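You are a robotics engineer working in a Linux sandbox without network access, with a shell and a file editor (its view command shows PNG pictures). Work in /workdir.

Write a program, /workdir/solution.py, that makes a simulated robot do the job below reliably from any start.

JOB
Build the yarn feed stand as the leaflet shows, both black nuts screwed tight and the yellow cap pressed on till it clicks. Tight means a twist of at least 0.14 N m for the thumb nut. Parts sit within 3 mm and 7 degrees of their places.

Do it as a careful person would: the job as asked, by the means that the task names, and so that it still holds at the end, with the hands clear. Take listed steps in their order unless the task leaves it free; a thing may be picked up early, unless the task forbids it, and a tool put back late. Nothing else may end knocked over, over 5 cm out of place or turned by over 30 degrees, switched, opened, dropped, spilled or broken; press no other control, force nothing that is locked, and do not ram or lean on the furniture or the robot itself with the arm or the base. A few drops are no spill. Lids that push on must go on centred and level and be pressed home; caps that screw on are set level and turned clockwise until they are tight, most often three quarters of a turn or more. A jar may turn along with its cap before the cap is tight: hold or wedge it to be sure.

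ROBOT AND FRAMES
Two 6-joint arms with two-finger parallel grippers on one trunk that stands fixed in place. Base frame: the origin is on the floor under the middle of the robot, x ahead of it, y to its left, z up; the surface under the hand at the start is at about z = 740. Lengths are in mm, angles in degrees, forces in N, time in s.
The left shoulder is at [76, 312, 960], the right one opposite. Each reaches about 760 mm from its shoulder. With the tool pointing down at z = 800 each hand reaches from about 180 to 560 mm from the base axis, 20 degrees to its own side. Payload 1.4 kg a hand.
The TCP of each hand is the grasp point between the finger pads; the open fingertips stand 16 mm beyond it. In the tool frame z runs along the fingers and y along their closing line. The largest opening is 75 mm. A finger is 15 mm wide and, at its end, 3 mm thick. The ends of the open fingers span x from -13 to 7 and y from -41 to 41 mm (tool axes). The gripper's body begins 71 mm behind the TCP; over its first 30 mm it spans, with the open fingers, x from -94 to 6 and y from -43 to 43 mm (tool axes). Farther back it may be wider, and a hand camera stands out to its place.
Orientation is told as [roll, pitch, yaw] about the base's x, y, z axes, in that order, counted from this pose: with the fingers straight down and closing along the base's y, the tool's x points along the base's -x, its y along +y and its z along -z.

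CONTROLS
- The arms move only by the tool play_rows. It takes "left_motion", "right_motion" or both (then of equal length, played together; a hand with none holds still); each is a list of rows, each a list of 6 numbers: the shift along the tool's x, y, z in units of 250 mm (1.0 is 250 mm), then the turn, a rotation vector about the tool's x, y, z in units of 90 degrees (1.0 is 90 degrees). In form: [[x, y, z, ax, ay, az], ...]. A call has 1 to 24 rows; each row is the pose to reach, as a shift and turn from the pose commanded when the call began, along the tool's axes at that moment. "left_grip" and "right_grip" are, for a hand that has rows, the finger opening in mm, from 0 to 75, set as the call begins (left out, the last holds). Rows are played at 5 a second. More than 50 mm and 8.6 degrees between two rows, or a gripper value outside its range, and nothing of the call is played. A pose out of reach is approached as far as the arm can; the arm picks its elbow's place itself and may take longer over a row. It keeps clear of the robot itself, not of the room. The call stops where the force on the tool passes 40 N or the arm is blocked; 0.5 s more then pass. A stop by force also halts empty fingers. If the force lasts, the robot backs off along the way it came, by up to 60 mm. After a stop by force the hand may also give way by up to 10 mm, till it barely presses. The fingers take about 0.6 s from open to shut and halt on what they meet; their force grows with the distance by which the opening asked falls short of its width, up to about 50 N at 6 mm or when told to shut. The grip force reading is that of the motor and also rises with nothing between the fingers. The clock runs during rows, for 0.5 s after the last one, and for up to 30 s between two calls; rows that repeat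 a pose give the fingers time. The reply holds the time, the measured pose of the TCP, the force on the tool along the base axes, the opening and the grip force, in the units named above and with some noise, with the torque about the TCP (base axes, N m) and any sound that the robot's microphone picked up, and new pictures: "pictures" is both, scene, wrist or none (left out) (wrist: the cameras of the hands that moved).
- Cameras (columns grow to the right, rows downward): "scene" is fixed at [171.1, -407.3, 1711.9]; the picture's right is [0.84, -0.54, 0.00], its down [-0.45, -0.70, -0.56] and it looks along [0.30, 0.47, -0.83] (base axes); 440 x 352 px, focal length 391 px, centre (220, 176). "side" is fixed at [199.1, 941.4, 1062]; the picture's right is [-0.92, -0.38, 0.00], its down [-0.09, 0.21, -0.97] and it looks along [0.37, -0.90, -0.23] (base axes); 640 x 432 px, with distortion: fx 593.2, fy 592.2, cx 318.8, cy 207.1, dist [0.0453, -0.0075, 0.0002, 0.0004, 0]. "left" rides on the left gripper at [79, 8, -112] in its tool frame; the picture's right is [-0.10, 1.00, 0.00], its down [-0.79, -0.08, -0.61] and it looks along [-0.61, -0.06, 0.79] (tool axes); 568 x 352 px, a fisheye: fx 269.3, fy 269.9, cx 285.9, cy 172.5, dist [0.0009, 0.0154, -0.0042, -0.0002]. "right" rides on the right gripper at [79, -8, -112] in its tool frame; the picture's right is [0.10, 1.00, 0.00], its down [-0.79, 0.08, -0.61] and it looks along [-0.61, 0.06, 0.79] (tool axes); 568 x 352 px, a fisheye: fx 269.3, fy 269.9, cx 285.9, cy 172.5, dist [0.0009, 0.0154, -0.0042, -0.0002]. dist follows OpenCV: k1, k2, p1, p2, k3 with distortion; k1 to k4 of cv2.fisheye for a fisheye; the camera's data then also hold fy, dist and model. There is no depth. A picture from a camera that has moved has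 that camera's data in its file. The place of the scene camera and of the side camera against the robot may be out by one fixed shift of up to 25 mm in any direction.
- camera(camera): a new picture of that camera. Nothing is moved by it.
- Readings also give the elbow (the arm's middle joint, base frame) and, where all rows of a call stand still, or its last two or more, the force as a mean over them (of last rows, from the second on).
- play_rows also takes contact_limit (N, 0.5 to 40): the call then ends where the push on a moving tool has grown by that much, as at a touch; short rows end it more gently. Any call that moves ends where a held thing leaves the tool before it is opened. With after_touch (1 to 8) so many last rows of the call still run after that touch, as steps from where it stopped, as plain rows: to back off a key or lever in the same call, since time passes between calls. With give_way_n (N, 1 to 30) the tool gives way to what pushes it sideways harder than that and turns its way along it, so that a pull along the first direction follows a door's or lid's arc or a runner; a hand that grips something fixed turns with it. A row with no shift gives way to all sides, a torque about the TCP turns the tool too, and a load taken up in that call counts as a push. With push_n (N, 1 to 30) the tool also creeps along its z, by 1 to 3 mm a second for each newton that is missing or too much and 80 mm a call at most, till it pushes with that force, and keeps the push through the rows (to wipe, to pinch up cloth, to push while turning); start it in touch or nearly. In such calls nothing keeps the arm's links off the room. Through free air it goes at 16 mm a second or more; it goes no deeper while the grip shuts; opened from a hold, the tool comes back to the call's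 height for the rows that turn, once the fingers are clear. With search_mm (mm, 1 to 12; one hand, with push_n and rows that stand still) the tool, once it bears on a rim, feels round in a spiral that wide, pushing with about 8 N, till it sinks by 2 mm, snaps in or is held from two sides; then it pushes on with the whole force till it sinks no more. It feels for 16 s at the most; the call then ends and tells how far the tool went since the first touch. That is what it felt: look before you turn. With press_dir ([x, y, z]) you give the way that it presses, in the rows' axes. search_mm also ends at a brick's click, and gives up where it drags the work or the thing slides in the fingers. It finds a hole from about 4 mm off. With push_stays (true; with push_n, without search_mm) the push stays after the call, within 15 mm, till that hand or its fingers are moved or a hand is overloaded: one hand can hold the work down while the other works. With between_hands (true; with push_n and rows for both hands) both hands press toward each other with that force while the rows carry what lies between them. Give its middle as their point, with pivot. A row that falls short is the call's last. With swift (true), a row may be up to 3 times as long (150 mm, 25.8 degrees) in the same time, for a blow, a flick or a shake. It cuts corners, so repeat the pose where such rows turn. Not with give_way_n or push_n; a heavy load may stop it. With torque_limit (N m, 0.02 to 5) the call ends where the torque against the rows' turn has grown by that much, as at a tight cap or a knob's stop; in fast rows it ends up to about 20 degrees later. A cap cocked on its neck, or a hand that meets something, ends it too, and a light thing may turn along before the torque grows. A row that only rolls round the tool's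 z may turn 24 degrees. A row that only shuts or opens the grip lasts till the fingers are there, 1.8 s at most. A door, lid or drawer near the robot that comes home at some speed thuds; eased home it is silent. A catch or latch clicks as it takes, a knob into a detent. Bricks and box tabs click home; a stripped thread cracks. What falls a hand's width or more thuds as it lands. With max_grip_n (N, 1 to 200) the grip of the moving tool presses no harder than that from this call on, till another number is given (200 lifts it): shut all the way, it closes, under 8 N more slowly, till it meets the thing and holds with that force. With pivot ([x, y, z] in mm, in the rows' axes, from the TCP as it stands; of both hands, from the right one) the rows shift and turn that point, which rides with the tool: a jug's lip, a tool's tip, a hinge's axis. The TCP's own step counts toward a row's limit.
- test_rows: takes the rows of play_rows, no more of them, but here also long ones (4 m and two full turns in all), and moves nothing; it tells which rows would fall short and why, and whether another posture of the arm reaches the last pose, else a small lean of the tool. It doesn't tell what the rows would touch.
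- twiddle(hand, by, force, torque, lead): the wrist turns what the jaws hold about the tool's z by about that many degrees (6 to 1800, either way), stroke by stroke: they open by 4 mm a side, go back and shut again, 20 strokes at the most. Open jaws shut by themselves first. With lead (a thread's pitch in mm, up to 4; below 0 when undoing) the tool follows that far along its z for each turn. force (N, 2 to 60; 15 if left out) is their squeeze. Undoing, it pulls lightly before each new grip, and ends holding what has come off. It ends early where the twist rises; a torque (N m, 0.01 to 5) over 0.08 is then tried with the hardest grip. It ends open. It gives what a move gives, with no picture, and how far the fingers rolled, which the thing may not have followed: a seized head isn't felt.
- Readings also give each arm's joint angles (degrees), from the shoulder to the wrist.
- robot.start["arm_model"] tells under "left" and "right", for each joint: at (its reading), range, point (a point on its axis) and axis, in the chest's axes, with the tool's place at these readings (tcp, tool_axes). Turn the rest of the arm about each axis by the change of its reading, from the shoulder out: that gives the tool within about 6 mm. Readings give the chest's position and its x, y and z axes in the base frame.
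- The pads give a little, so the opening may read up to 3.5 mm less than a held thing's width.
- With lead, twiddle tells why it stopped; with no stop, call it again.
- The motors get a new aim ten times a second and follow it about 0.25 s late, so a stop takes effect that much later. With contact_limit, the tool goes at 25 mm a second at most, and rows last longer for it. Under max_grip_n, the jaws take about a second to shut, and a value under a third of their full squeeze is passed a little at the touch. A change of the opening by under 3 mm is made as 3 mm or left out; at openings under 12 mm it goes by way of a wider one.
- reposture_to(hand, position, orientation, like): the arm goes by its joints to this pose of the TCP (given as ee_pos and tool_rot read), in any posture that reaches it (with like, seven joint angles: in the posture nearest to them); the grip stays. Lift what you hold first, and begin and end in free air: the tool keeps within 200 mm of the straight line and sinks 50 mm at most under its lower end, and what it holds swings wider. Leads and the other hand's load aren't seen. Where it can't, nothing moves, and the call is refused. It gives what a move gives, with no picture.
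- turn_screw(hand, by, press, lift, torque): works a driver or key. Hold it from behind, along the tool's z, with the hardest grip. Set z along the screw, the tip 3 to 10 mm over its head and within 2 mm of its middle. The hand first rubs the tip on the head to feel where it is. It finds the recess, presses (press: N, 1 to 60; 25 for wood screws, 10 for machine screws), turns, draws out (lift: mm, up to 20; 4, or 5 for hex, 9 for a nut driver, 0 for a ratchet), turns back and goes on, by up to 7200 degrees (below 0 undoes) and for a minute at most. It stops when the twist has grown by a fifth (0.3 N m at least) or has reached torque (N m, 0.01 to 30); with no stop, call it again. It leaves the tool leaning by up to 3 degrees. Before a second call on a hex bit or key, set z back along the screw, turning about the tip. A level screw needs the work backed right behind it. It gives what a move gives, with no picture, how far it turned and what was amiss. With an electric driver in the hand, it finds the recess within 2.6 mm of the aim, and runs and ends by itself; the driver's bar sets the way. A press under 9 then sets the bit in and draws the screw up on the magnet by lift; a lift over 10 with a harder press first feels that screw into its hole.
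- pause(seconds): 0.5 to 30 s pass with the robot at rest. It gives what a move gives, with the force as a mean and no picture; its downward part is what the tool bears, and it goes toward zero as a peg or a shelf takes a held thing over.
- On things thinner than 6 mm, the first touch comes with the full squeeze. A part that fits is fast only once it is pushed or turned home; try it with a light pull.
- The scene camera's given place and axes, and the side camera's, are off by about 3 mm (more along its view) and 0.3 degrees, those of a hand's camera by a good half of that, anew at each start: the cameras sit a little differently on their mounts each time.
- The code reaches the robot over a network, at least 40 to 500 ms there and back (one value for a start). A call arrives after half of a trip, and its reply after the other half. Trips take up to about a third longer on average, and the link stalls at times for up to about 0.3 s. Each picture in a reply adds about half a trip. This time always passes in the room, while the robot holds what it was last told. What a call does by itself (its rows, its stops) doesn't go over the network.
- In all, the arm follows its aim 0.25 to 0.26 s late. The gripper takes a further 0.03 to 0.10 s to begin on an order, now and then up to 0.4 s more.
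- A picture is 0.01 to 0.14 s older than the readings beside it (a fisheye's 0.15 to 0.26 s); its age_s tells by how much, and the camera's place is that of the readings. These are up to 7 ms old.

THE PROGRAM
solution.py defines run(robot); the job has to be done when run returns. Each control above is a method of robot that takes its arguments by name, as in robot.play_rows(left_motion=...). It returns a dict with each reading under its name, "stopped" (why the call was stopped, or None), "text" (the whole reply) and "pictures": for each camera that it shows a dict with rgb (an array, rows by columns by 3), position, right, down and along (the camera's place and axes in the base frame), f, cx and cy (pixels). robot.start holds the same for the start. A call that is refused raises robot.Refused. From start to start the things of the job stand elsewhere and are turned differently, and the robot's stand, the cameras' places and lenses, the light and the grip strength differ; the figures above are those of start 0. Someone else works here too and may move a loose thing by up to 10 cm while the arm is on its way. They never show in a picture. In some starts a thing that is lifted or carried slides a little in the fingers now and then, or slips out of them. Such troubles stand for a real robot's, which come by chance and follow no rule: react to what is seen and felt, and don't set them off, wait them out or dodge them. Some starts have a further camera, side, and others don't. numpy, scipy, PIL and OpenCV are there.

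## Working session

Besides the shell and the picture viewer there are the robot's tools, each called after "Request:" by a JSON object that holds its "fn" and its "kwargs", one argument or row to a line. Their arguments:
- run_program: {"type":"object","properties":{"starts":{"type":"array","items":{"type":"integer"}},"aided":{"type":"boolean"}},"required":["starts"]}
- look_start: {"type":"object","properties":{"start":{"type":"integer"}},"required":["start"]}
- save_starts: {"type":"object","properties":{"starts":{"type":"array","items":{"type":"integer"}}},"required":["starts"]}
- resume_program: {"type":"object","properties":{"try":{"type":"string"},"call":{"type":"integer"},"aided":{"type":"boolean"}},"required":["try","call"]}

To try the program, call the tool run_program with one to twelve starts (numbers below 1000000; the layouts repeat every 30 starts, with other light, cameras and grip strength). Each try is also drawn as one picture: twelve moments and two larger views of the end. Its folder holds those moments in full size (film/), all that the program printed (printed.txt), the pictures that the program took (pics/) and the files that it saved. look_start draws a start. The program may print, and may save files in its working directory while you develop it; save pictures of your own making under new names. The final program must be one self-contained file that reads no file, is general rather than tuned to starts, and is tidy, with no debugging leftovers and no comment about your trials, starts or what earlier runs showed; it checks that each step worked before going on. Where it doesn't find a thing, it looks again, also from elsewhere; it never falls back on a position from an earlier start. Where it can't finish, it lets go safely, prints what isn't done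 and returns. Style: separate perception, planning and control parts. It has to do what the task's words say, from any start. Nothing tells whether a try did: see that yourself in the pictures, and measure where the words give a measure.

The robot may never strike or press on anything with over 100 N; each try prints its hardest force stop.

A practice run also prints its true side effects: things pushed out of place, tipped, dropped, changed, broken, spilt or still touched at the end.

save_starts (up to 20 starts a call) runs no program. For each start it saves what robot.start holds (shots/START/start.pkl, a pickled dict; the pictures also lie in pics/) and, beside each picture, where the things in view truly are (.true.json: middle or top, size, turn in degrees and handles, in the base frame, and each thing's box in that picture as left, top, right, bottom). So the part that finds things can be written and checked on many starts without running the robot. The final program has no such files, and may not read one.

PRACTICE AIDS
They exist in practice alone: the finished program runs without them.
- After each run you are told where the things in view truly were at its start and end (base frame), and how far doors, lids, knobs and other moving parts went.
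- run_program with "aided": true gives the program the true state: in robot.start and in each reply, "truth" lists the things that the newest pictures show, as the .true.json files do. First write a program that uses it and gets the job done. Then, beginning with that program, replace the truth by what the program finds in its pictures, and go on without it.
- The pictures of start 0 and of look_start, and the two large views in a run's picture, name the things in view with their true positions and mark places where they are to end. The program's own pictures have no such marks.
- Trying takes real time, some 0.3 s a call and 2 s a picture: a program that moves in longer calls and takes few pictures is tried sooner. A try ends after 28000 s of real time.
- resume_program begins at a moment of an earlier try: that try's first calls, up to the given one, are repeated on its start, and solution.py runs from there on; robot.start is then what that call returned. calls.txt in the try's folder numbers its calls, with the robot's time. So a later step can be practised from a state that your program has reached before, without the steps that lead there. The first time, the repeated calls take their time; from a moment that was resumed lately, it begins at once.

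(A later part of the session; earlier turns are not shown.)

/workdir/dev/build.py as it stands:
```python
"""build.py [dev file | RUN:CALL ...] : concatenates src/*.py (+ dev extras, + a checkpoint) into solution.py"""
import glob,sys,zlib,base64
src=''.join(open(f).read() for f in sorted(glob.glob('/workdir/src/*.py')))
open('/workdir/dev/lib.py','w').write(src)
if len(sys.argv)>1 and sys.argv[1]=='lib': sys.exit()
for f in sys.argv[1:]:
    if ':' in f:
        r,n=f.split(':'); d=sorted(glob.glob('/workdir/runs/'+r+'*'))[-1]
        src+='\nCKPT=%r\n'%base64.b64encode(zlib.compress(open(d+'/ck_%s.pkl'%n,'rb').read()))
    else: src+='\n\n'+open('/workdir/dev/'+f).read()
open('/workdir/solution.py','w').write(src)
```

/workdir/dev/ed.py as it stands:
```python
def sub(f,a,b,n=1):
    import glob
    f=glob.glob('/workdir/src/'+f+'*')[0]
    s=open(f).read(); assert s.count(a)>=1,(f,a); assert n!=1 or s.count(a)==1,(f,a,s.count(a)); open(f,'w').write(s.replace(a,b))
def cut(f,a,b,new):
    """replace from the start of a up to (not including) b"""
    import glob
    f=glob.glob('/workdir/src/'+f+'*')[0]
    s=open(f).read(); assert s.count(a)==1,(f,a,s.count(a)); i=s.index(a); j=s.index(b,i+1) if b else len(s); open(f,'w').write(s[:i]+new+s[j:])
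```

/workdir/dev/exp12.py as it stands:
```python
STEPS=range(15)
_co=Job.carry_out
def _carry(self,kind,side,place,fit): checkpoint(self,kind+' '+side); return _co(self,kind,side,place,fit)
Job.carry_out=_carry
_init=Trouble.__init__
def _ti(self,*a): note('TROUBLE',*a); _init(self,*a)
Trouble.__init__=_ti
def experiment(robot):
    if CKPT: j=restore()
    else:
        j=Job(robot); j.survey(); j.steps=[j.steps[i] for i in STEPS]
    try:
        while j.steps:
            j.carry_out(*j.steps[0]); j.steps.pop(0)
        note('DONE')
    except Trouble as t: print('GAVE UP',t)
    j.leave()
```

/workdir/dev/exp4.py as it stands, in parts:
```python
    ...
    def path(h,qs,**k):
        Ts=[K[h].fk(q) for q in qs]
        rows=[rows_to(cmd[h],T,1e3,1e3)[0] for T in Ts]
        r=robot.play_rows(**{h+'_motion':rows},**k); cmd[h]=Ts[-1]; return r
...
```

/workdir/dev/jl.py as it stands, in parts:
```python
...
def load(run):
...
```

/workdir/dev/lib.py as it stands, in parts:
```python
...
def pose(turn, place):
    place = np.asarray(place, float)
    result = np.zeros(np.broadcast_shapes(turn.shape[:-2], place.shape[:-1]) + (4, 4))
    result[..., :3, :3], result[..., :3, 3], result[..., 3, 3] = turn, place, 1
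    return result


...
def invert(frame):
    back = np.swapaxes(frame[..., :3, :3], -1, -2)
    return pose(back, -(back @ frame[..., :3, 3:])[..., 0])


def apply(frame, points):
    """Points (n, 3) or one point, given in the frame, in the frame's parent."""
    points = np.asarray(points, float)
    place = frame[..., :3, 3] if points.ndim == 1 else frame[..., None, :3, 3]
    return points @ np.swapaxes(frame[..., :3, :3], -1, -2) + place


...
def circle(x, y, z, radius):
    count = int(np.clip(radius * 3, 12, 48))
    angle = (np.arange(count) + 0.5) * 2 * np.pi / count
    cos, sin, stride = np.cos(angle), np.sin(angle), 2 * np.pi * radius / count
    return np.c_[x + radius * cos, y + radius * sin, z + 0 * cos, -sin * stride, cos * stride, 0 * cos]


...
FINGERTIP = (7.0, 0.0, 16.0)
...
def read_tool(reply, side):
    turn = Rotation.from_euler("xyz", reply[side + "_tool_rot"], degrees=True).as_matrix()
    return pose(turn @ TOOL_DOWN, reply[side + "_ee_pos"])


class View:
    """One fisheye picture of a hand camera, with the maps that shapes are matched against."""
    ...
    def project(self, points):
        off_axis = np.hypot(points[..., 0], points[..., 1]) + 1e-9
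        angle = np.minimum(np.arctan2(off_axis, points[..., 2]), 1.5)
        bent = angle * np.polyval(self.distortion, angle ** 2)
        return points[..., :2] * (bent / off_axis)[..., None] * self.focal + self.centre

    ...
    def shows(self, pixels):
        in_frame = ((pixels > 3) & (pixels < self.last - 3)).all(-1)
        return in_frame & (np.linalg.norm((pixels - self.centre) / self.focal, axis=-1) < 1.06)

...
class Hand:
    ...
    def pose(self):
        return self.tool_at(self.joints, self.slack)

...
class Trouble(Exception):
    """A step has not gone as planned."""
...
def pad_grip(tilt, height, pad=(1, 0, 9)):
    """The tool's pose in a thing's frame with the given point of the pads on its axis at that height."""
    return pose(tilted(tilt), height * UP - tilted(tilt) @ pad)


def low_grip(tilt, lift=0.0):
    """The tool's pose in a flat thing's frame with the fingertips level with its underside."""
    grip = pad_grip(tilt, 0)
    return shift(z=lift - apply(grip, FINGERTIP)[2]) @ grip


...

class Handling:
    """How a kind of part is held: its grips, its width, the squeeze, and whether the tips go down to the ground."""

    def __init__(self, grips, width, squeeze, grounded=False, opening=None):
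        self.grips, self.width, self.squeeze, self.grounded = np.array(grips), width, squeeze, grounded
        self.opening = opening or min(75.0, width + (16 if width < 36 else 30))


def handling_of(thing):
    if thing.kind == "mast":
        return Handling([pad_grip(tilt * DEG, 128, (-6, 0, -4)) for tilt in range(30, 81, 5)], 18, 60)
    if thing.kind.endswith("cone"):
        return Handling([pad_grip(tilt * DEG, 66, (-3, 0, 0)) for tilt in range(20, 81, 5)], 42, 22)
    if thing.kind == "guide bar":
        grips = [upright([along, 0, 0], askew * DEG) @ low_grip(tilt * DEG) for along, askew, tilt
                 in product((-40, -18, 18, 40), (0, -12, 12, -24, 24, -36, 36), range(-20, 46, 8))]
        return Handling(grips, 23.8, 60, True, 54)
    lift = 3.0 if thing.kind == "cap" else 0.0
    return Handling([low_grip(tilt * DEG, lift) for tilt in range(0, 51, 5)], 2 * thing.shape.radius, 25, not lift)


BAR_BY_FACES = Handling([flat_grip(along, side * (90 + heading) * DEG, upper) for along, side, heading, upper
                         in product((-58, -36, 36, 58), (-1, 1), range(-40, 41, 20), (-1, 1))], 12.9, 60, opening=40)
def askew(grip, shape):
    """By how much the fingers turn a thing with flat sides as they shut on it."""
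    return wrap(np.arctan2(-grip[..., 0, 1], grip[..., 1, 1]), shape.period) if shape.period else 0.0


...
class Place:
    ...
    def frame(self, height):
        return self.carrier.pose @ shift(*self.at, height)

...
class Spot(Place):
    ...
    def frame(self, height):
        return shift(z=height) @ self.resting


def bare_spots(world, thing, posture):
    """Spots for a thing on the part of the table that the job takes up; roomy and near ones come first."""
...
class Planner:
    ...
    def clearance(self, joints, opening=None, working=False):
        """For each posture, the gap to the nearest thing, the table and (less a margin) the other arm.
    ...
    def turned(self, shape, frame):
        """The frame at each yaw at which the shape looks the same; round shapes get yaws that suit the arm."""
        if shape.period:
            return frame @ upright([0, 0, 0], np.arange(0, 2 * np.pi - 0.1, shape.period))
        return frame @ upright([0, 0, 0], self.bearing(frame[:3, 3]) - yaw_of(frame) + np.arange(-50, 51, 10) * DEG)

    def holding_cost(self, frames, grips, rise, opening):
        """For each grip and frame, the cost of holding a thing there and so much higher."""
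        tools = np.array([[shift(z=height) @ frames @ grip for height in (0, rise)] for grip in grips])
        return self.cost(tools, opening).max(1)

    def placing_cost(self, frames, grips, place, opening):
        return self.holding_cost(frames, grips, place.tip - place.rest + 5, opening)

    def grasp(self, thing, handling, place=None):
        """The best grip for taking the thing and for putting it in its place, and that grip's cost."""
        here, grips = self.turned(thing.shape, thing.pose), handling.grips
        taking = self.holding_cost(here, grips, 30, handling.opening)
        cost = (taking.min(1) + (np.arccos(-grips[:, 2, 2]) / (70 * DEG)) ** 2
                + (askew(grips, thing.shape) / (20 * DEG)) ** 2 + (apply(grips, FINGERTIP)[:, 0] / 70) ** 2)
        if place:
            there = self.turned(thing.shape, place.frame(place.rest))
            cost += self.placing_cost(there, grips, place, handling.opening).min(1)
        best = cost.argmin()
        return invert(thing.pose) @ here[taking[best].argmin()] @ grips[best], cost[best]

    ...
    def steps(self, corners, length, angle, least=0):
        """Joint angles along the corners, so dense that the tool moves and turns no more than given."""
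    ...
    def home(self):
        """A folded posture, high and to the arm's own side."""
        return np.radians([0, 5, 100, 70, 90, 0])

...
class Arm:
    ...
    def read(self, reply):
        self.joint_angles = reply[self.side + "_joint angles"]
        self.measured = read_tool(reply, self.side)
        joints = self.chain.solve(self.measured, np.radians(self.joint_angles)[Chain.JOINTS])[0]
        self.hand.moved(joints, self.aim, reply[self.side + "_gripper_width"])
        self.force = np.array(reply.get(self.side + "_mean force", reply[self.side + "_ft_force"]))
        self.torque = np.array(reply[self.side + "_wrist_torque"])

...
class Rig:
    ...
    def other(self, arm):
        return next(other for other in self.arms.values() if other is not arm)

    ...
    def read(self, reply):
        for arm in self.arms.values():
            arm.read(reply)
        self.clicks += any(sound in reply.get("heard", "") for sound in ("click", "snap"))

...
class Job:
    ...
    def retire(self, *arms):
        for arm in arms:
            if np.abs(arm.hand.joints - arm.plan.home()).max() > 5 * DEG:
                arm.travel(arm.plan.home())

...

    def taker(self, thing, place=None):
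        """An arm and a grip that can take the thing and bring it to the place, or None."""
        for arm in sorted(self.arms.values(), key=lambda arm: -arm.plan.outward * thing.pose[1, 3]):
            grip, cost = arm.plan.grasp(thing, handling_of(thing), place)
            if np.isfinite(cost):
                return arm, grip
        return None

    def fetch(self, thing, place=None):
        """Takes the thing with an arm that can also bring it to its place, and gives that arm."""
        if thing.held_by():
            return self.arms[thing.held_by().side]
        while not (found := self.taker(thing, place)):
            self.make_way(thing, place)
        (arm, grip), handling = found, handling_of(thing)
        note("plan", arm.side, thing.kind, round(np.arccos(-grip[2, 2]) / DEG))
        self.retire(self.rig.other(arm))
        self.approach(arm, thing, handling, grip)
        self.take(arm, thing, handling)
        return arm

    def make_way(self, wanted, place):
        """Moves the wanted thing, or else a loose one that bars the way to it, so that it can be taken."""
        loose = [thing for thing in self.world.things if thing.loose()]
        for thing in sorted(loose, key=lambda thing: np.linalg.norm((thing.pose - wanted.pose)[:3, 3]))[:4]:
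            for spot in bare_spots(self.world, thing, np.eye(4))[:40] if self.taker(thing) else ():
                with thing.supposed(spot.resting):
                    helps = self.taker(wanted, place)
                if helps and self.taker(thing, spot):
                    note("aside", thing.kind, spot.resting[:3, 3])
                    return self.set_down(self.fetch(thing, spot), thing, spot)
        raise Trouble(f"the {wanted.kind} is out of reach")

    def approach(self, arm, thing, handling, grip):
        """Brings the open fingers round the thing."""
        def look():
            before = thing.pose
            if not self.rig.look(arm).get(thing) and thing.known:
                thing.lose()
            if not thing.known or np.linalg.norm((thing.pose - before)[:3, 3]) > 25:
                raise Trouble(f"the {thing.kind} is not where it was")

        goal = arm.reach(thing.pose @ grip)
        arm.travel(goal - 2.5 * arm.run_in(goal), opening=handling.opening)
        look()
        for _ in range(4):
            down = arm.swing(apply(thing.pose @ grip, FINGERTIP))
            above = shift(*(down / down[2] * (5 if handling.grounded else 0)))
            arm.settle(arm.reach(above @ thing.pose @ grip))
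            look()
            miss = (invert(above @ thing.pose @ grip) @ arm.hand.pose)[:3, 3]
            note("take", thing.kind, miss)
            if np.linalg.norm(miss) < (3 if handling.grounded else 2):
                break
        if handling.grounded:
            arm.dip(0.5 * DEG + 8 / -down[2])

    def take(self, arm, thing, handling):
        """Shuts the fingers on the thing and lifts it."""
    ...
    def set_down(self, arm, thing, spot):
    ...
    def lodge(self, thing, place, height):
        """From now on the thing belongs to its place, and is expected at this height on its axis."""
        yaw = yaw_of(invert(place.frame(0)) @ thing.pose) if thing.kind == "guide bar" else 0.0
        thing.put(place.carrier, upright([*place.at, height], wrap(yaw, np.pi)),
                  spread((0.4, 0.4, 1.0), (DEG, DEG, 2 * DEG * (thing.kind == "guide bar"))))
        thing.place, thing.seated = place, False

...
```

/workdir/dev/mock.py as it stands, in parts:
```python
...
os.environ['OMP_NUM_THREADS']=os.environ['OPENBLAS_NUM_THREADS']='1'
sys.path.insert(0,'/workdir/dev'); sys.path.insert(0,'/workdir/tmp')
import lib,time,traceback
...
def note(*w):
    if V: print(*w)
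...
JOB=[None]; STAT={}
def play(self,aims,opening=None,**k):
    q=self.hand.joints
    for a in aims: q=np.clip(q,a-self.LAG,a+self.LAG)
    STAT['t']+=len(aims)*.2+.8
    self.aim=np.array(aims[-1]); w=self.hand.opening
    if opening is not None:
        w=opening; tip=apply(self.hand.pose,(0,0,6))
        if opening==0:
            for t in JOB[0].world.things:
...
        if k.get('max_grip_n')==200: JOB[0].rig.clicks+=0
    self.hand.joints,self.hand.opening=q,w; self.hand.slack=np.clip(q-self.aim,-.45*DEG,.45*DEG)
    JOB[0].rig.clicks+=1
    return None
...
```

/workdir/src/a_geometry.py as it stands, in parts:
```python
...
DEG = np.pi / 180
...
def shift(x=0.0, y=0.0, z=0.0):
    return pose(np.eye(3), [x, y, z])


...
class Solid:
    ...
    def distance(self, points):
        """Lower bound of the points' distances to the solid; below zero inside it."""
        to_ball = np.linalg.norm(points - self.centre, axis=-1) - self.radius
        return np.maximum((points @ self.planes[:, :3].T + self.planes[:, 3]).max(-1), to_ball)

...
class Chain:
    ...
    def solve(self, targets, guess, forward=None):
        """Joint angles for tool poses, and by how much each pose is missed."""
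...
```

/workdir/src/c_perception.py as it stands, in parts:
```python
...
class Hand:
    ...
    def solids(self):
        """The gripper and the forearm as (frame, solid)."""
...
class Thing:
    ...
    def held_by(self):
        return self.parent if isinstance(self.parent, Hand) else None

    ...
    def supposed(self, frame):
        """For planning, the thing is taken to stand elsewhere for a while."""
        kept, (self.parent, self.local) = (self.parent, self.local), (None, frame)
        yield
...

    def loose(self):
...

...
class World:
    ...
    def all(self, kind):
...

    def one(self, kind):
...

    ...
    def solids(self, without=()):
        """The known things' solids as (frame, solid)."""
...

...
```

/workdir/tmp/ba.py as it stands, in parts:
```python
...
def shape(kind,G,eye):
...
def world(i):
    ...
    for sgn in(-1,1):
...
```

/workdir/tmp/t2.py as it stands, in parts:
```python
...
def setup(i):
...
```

View /workdir/tmp/m.png

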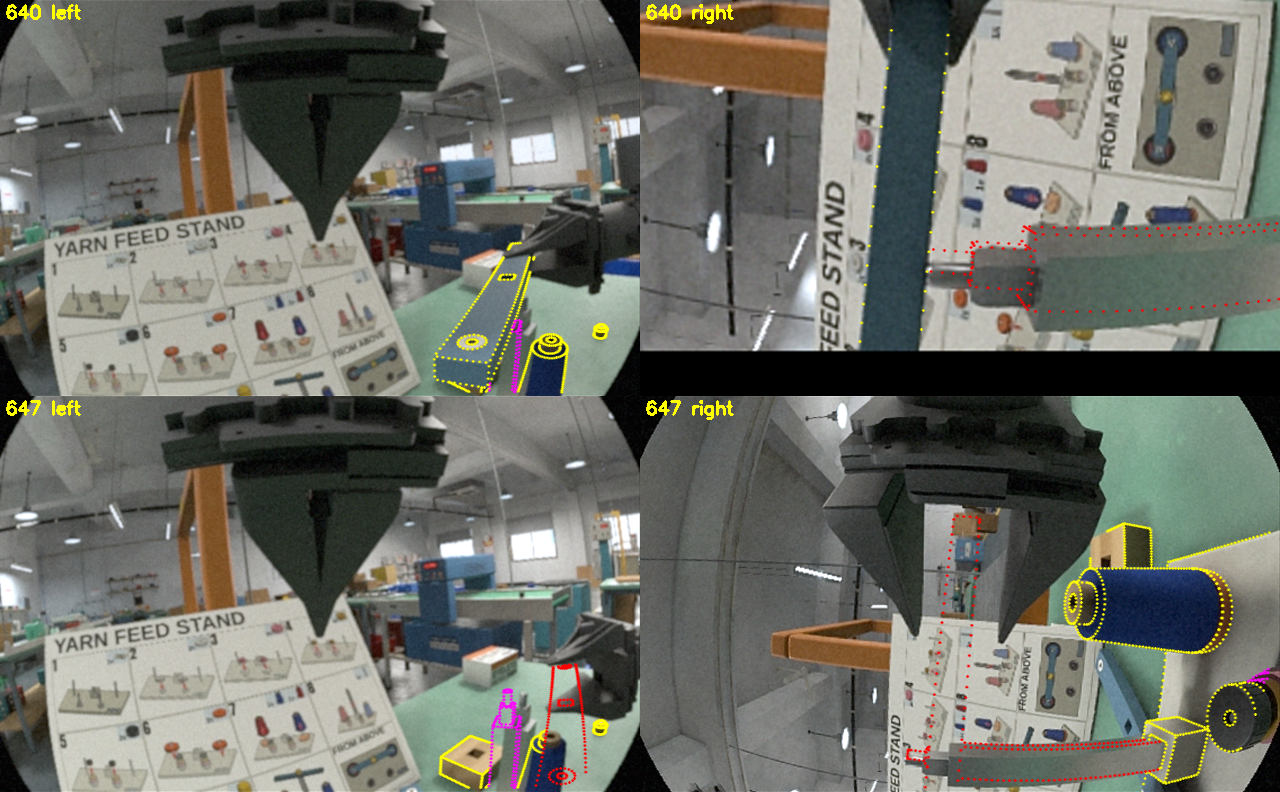

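```bash
cd /workdir && cat > tmp/q3.py <<'E'
import pickle,glob,cv2,numpy as np,sys
sys.path.insert(0,'dev')
from lib import *
d=glob.glob('runs/021_start54*')[0]
S,L=pickle.load(open(d+'/log.pkl','rb'))
ims=[]
for n in (551,566,568,570,580,601,617,640):
    r=L[n-1][2]; p=r['pictures'].get('left')
    if p is None: continue
    class H: table_colour=np.array([80,110,92.],np.float32)
    v=View(p,H); cam=pose(np.c_[p['right'],p['down'],p['along']],p['position'])
    c=apply(invert(cam)@read_tool(r,'right'),(81,0,-115)); px=v.project(c); rad=24/np.linalg.norm(c)*270
    if not v.shows(px): continue
    s=4; M=np.array([[-s,0,160+s*px[0]],[0,-s,160+s*px[1]]])
    im=cv2.warpAffine(p['rgb'][...,::-1].copy(),M,(320,320),flags=cv2.INTER_CUBIC); cv2.circle(im,(160,160),int(rad*s),(0,255,255)); ims.append(im)
print(len(ims)); cv2.imwrite('tmp/m.png',np.hstack(ims[:4]))
E
python3 tmp/q3.py
```

```text
4
```

View /workdir/tmp/m.png

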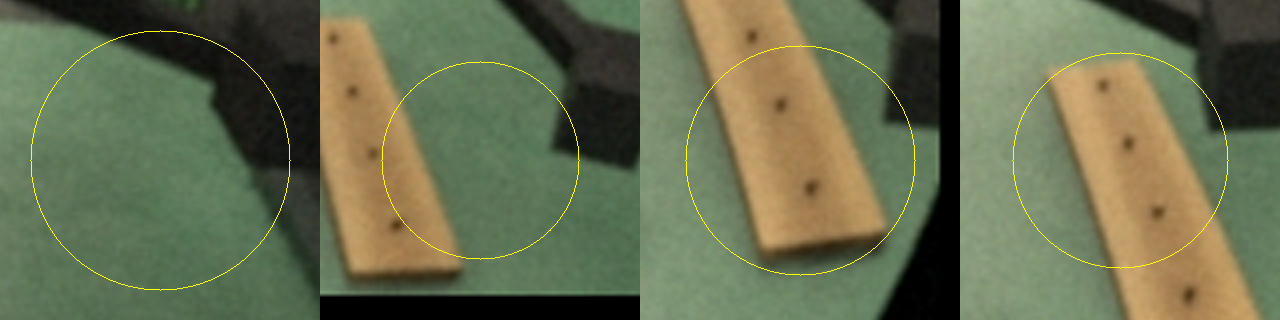

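```bash
cd /workdir && cat > tmp/e3.py <<'E'
import sys; sys.path.insert(0,'/workdir/dev')
from ed import *
cut('d','class Handling:','def handling_of','''class Handling:
    """How a kind of part is held: its grips, its width, the squeeze, and whether the tips go down to the ground."""

    def __init__(self, grips, width, squeeze, grounded=False, opening=None, makeshifts=()):
        self.grips, self.width, self.squeeze, self.grounded = np.array([*grips, *makeshifts]), width, squeeze, grounded
        self.opening = opening or min(75.0, width + (16 if width < 36 else 30))
        self.costs = (np.repeat([0.0, 4.0], [len(grips), len(makeshifts)])
                      + (np.arccos(-self.grips[:, 2, 2]) / (70 * DEG)) ** 2 + (apply(self.grips, FINGERTIP)[:, 0] / 70) ** 2)


''')
sub('d','''range(20, 81, 5)], 42, 22)''','''range(20, 81, 5)], 41, 22,
                        makeshifts=[pad_grip(tilt * DEG, 74, (2, 0, 9)) for tilt in range(50, 81)])''')
sub('d','''        cost = (taking.min(1) + (np.arccos(-grips[:, 2, 2]) / (70 * DEG)) ** 2
                + (askew(grips, thing.shape) / (20 * DEG)) ** 2 + (apply(grips, FINGERTIP)[:, 0] / 70) ** 2)
''','''        cost = taking.min(1) + handling.costs + (askew(grips, thing.shape) / (20 * DEG)) ** 2
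''')
E
python3 tmp/e3.py; python3 dev/build.py lib; time python3 dev/mock.py -v -s 10,11,12 17 2>&1 | cut -c1-150 | grep -v "^  " | tail -30
```

```text
Traceback (most recent call last):
lib.Trouble: the red cone is out of reach
real	2m0.009s
user	1m58.053s
sys	0m1.878s
```

```bash
cd /workdir && cat > tmp/q2.py <<'E'
import sys; sys.path.insert(0,'/workdir/dev'); sys.path.insert(0,'/workdir/tmp')
from mock import *
np.set_printoptions(linewidth=220,precision=1)
j=JOB[0]=setup(17)
for a in j.arms.values(): a.hand.joints=a.aim=a.plan.home()
for n,(kind,side,place,fit) in enumerate(j.steps[:10]):
    c=[t for t in j.world.all(kind) if t.loose()]
    th=max(c,key=lambda t:t.pose[1,3]*j.arms[side].plan.outward); j.lodge(th,place,place.rest)
red=j.world.one('red cone'); place=j.steps[10][2]
pl=j.arms['right'].plan; here=pl.turned(red.shape,red.pose); h=handling_of(red)
with j.mast.supposed(shift(400,400,740)):
    tools=np.array([here[5]@g for g in h.grips[24:32]]); q,ok=pl.solve(tools,reserve=0)
    print(np.arccos(-h.grips[24:32,2,2])/DEG); print('  j3',np.where(ok,q[...,2]/DEG,0)); print('  gap',np.where(ok,pl.clearance(q,72,working=True),-99))
    print(pl.holding_cost(here,h.grips,30,72).min(1)[13:])
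    print(pl.placing_cost(pl.turned(red.shape,place.frame(place.rest)),h.grips,place,72).min(1)[13:])
E
python3 tmp/q2.py
```

```text
[61. 62. 63. 64. 65. 66. 67. 68.]
  j3 [ 0.   0.  13.8 25.  29.9 33.5 36.4 38.9]
  gap [-99.  -99.    5.1   2.7   0.1  -2.4  -5.   -7.5]
[inf inf inf inf inf inf inf inf inf inf inf inf inf inf inf inf inf inf inf inf inf inf inf inf inf inf inf inf inf inf inf]
[0.  0.  0.  0.  0.  0.  0.  0.  0.  0.  0.  0.  0.  0.  0.  0.  0.  0.  0.  0.  0.  0.  0.  0.  0.  0.  0.1 0.1 0.  0.1 0.4]
```

```bash
cd /workdir && cat > tmp/e4.py <<'E'
import sys; sys.path.insert(0,'/workdir/dev')
from ed import *
cut('d','class Handling:','def handling_of','''class Handling:
    """How a kind of part is held: its grips, its width, the squeeze, and whether the tips go down to the ground."""

    def __init__(self, grips, width, squeeze, grounded=False, opening=None):
        self.grips, self.width, self.squeeze, self.grounded = np.array(grips), width, squeeze, grounded
        self.opening = opening or min(75.0, width + (16 if width < 36 else 30))


''')
sub('d','''range(20, 81, 5)], 41, 22,
                        makeshifts=[pad_grip(tilt * DEG, 74, (2, 0, 9)) for tilt in range(50, 81)])''','''range(20, 81, 5)], 42, 22)''')
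sub('d','''        cost = taking.min(1) + handling.costs + (askew(grips, thing.shape) / (20 * DEG)) ** 2
''','''        cost = (taking.min(1) + (np.arccos(-grips[:, 2, 2]) / (70 * DEG)) ** 2
                + (askew(grips, thing.shape) / (20 * DEG)) ** 2 + (apply(grips, FINGERTIP)[:, 0] / 70) ** 2)
''')
sub('d','''BAR_BY_FACES = Handling(''','''def makeshifts(thing):
    """Further ways to hold a thing, good enough for moving it to a better spot."""
    return [CONE_BY_CORE] if thing.kind.endswith("cone") else []


CONE_BY_CORE = Handling([low_grip(tilt * DEG, 82.5) for tilt in range(30, 81, 2)], 22, 30, opening=44)
BAR_BY_FACES = Handling(''')
cut('f','    def taker(self, thing, place=None):','    def approach(','''    def taker(self, thing, place=None):
        """An arm, a handling and a grip to take the thing with and to bring it to the place, or None."""
        arms = sorted(self.arms.values(), key=lambda arm: -arm.plan.outward * thing.pose[1, 3])
        for handling, arm in product([handling_of(thing)] + ([] if place and place.carrier else makeshifts(thing)), arms):
            grip, cost = arm.plan.grasp(thing, handling, place)
            if np.isfinite(cost):
                return arm, handling, grip
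        return None

    def fetch(self, thing, place=None):
        """Takes the thing with an arm that can also bring it to its place, and gives that arm."""
        if thing.held_by():
            return self.arms[thing.held_by().side]
        for _ in range(4):
            if found := self.taker(thing, place):
                arm, handling, grip = found
                note("plan", arm.side, thing.kind, round(np.arccos(-grip[2, 2]) / DEG))
                self.retire(self.rig.other(arm))
                self.approach(arm, thing, handling, grip)
                self.take(arm, thing, handling)
                return arm
            if self.taker(thing):
                self.move_aside(thing, lambda: self.taker(thing, place))
            else:
                self.move_aside(self.obstacle(thing), lambda: self.taker(thing))
        raise Trouble(f"the {thing.kind} is out of reach")

    def obstacle(self, wanted):
        """The loose thing without which the wanted one could be taken."""
        loose = [thing for thing in self.world.things if thing.loose() and thing is not wanted]
        for thing in sorted(loose, key=lambda thing: np.linalg.norm((thing.pose - wanted.pose)[:3, 3])):
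            with thing.supposed(shift()):
                if self.taker(wanted):
                    return thing
        raise Trouble(f"the {wanted.kind} is out of reach")

    def move_aside(self, thing, helps):
        """Stands the thing on a spot where that helps."""
        for spot in bare_spots(self.world, thing, np.eye(4))[:60]:
            with thing.supposed(spot.resting):
                good = helps()
            if good and self.taker(thing, spot):
                note("aside", thing.kind, spot.resting[:3, 3])
                return self.set_down(self.fetch(thing, spot), thing, spot)
        raise Trouble(f"there is no better spot for the {thing.kind}")

''')
E
python3 tmp/e4.py; python3 dev/build.py lib; time python3 dev/mock.py -v -s 10,11,12 17 2>&1 | cut -c1-150 | grep -v "^  " | tail -30
```

```text
aside mast [ 600. -300.  740.]
plan right mast 50
take mast [-0.54 -0.92  0.63]
held mast True True [92.57  0.81 77.67] 18 0.0
set down [ 0.77  0.58 -2.98] 0.1
aside red cone [ 500. -400.  740.]
plan right red cone 68
take red cone [-0.07 -1.48 -0.  ]
Traceback (most recent call last):
lib.Trouble: the fingers did not get the red cone
real	0m4.874s
user	0m4.724s
sys	0m0.116s
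```

```bash
cd /workdir && cat > tmp/e5.py <<'E'
import sys; sys.path.insert(0,'/workdir/dev')
from ed import *
cut('f','    def move_aside(self, thing, helps):','                note("aside"','''    def move_aside(self, thing, helps):
        """Stands the thing on a spot where that helps with room to spare."""
        def helps_at(frame):
            with thing.supposed(frame):
                return helps()

        for spot in bare_spots(self.world, thing, np.eye(4))[:60]:
            if (all(helps_at(shift(x, y) @ spot.resting) for x, y in product((-25, 25), repeat=2))
                    and self.taker(thing, spot)):
''')
p='/workdir/dev/mock.py'; s=open(p).read()
s=s.replace("        if k.get('max_grip_n')==200","                if t.known and t.kind.endswith('cone') and t.shape.solids[1].distance(apply(invert(t.pose),apply(self.hand.pose,(2,0,10))))<0: w=22\n        if k.get('max_grip_n')==200")
open(p,'w').write(s)
E
python3 tmp/e5.py; python3 dev/build.py lib; time python3 dev/mock.py -v -s 10,11,12 17 2>&1 | cut -c1-150 | grep -v "^  " | grep -v -E "^(held|confirm|take)" | tail -30
```

```text
aside mast [ 600. -300.  740.]
plan right mast 50
set down [ 0.77  0.58 -2.98] 0.1
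aside red cone [ 500. -400.  740.]
plan right red cone 68
Traceback (most recent call last):
lib.Trouble: the fingers did not get the red cone
real	0m5.209s
user	0m5.142s
sys	0m0.068s
```

```bash
cd /workdir && sed -n 14,32p dev/mock.py; python3 dev/mock.py -v -s 10,11,12 17 2>&1 | grep shut
```

```text
def play(self,aims,opening=None,**k):
    q=self.hand.joints
    for a in aims: q=np.clip(q,a-self.LAG,a+self.LAG)
    STAT['t']+=len(aims)*.2+.8
    self.aim=np.array(aims[-1]); w=self.hand.opening
    if opening is not None:
        w=opening; tip=apply(self.hand.pose,(0,0,6))
        if opening==0:
            for t in JOB[0].world.things:
                if t.known and t.kind not in FIXTURES and t.shape.solids[0].distance(apply(invert(t.pose),tip))<(8 if t.kind in('cap','thumb nut') else 2):
                    w=12.9 if t.kind=='guide bar' and abs(self.hand.pose[2,1])>.7 else handling_of(t).width
                if t.known and t.kind.endswith('cone') and t.shape.solids[1].distance(apply(invert(t.pose),apply(self.hand.pose,(2,0,10))))<0: w=22
        if k.get('max_grip_n')==200: JOB[0].rig.clicks+=0
    self.hand.joints,self.hand.opening=q,w; self.hand.slack=np.clip(q-self.aim,-.45*DEG,.45*DEG)
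    JOB[0].rig.clicks+=1
    return None
Arm.play=play
Arm.read=lambda s,r:s.__dict__.update(force=np.zeros(3),torque=np.zeros(3))
Rig.look=lambda self,*a:{t:True for t in self.world.things if t.known}
  shut True 18 [92.57  0.81 77.67]
  shut True 0 [85.16  1.43 42.95]
```

```bash
cd /workdir && sed -i 's/apply(self.hand.pose,(2,0,10))/apply(self.hand.pose,(5,0,11))/' dev/mock.py; time python3 dev/mock.py -v -s 10,11,12 17 2>&1 | cut -c1-150 | grep -v "^  " | grep -v -E "^(held|confirm|take)" | tail -30; (python3 dev/mock.py -s 8,9,10,11,12,13,14 0 1 2 3 4 5 6 7 8 9 10 11 12 13 14 > tmp/mk1.txt 2>&1 &  python3 dev/mock.py -s 8,9,10,11,12,13,14 15 16 17 18 19 20 21 22 23 24 25 26 27 28 29 > tmp/mk2.txt 2>&1; wait); cut -c1-250 tmp/mk1.txt tmp/mk2.txt
```

```text
aside mast [ 600. -300.  740.]
plan right mast 50
set down [ 0.77  0.58 -2.98] 0.1
aside red cone [ 500. -400.  740.]
plan right red cone 68
set down [ 0.75  0.26 -2.95] 0.0
plan right red cone 50
plan left blue cone 40
plan right mast 45
17 sim 181 cpu 9 [] []
2 sim 314 cpu 13 [] ['pass_on 4(67,9)']
3 sim 303 cpu 12 [] ['pass_on 1(67,9)']
5 sim 309 cpu 14 [] ['pass_on 5(67,10)']
real	0m9.429s
user	0m9.151s
sys	0m0.207s
```

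```bash
cd /workdir && python3 dev/build.py harness.py exp12.py && python3 -c "import ast;ast.parse(open('solution.py').read())"
```

```text
(no output)
```

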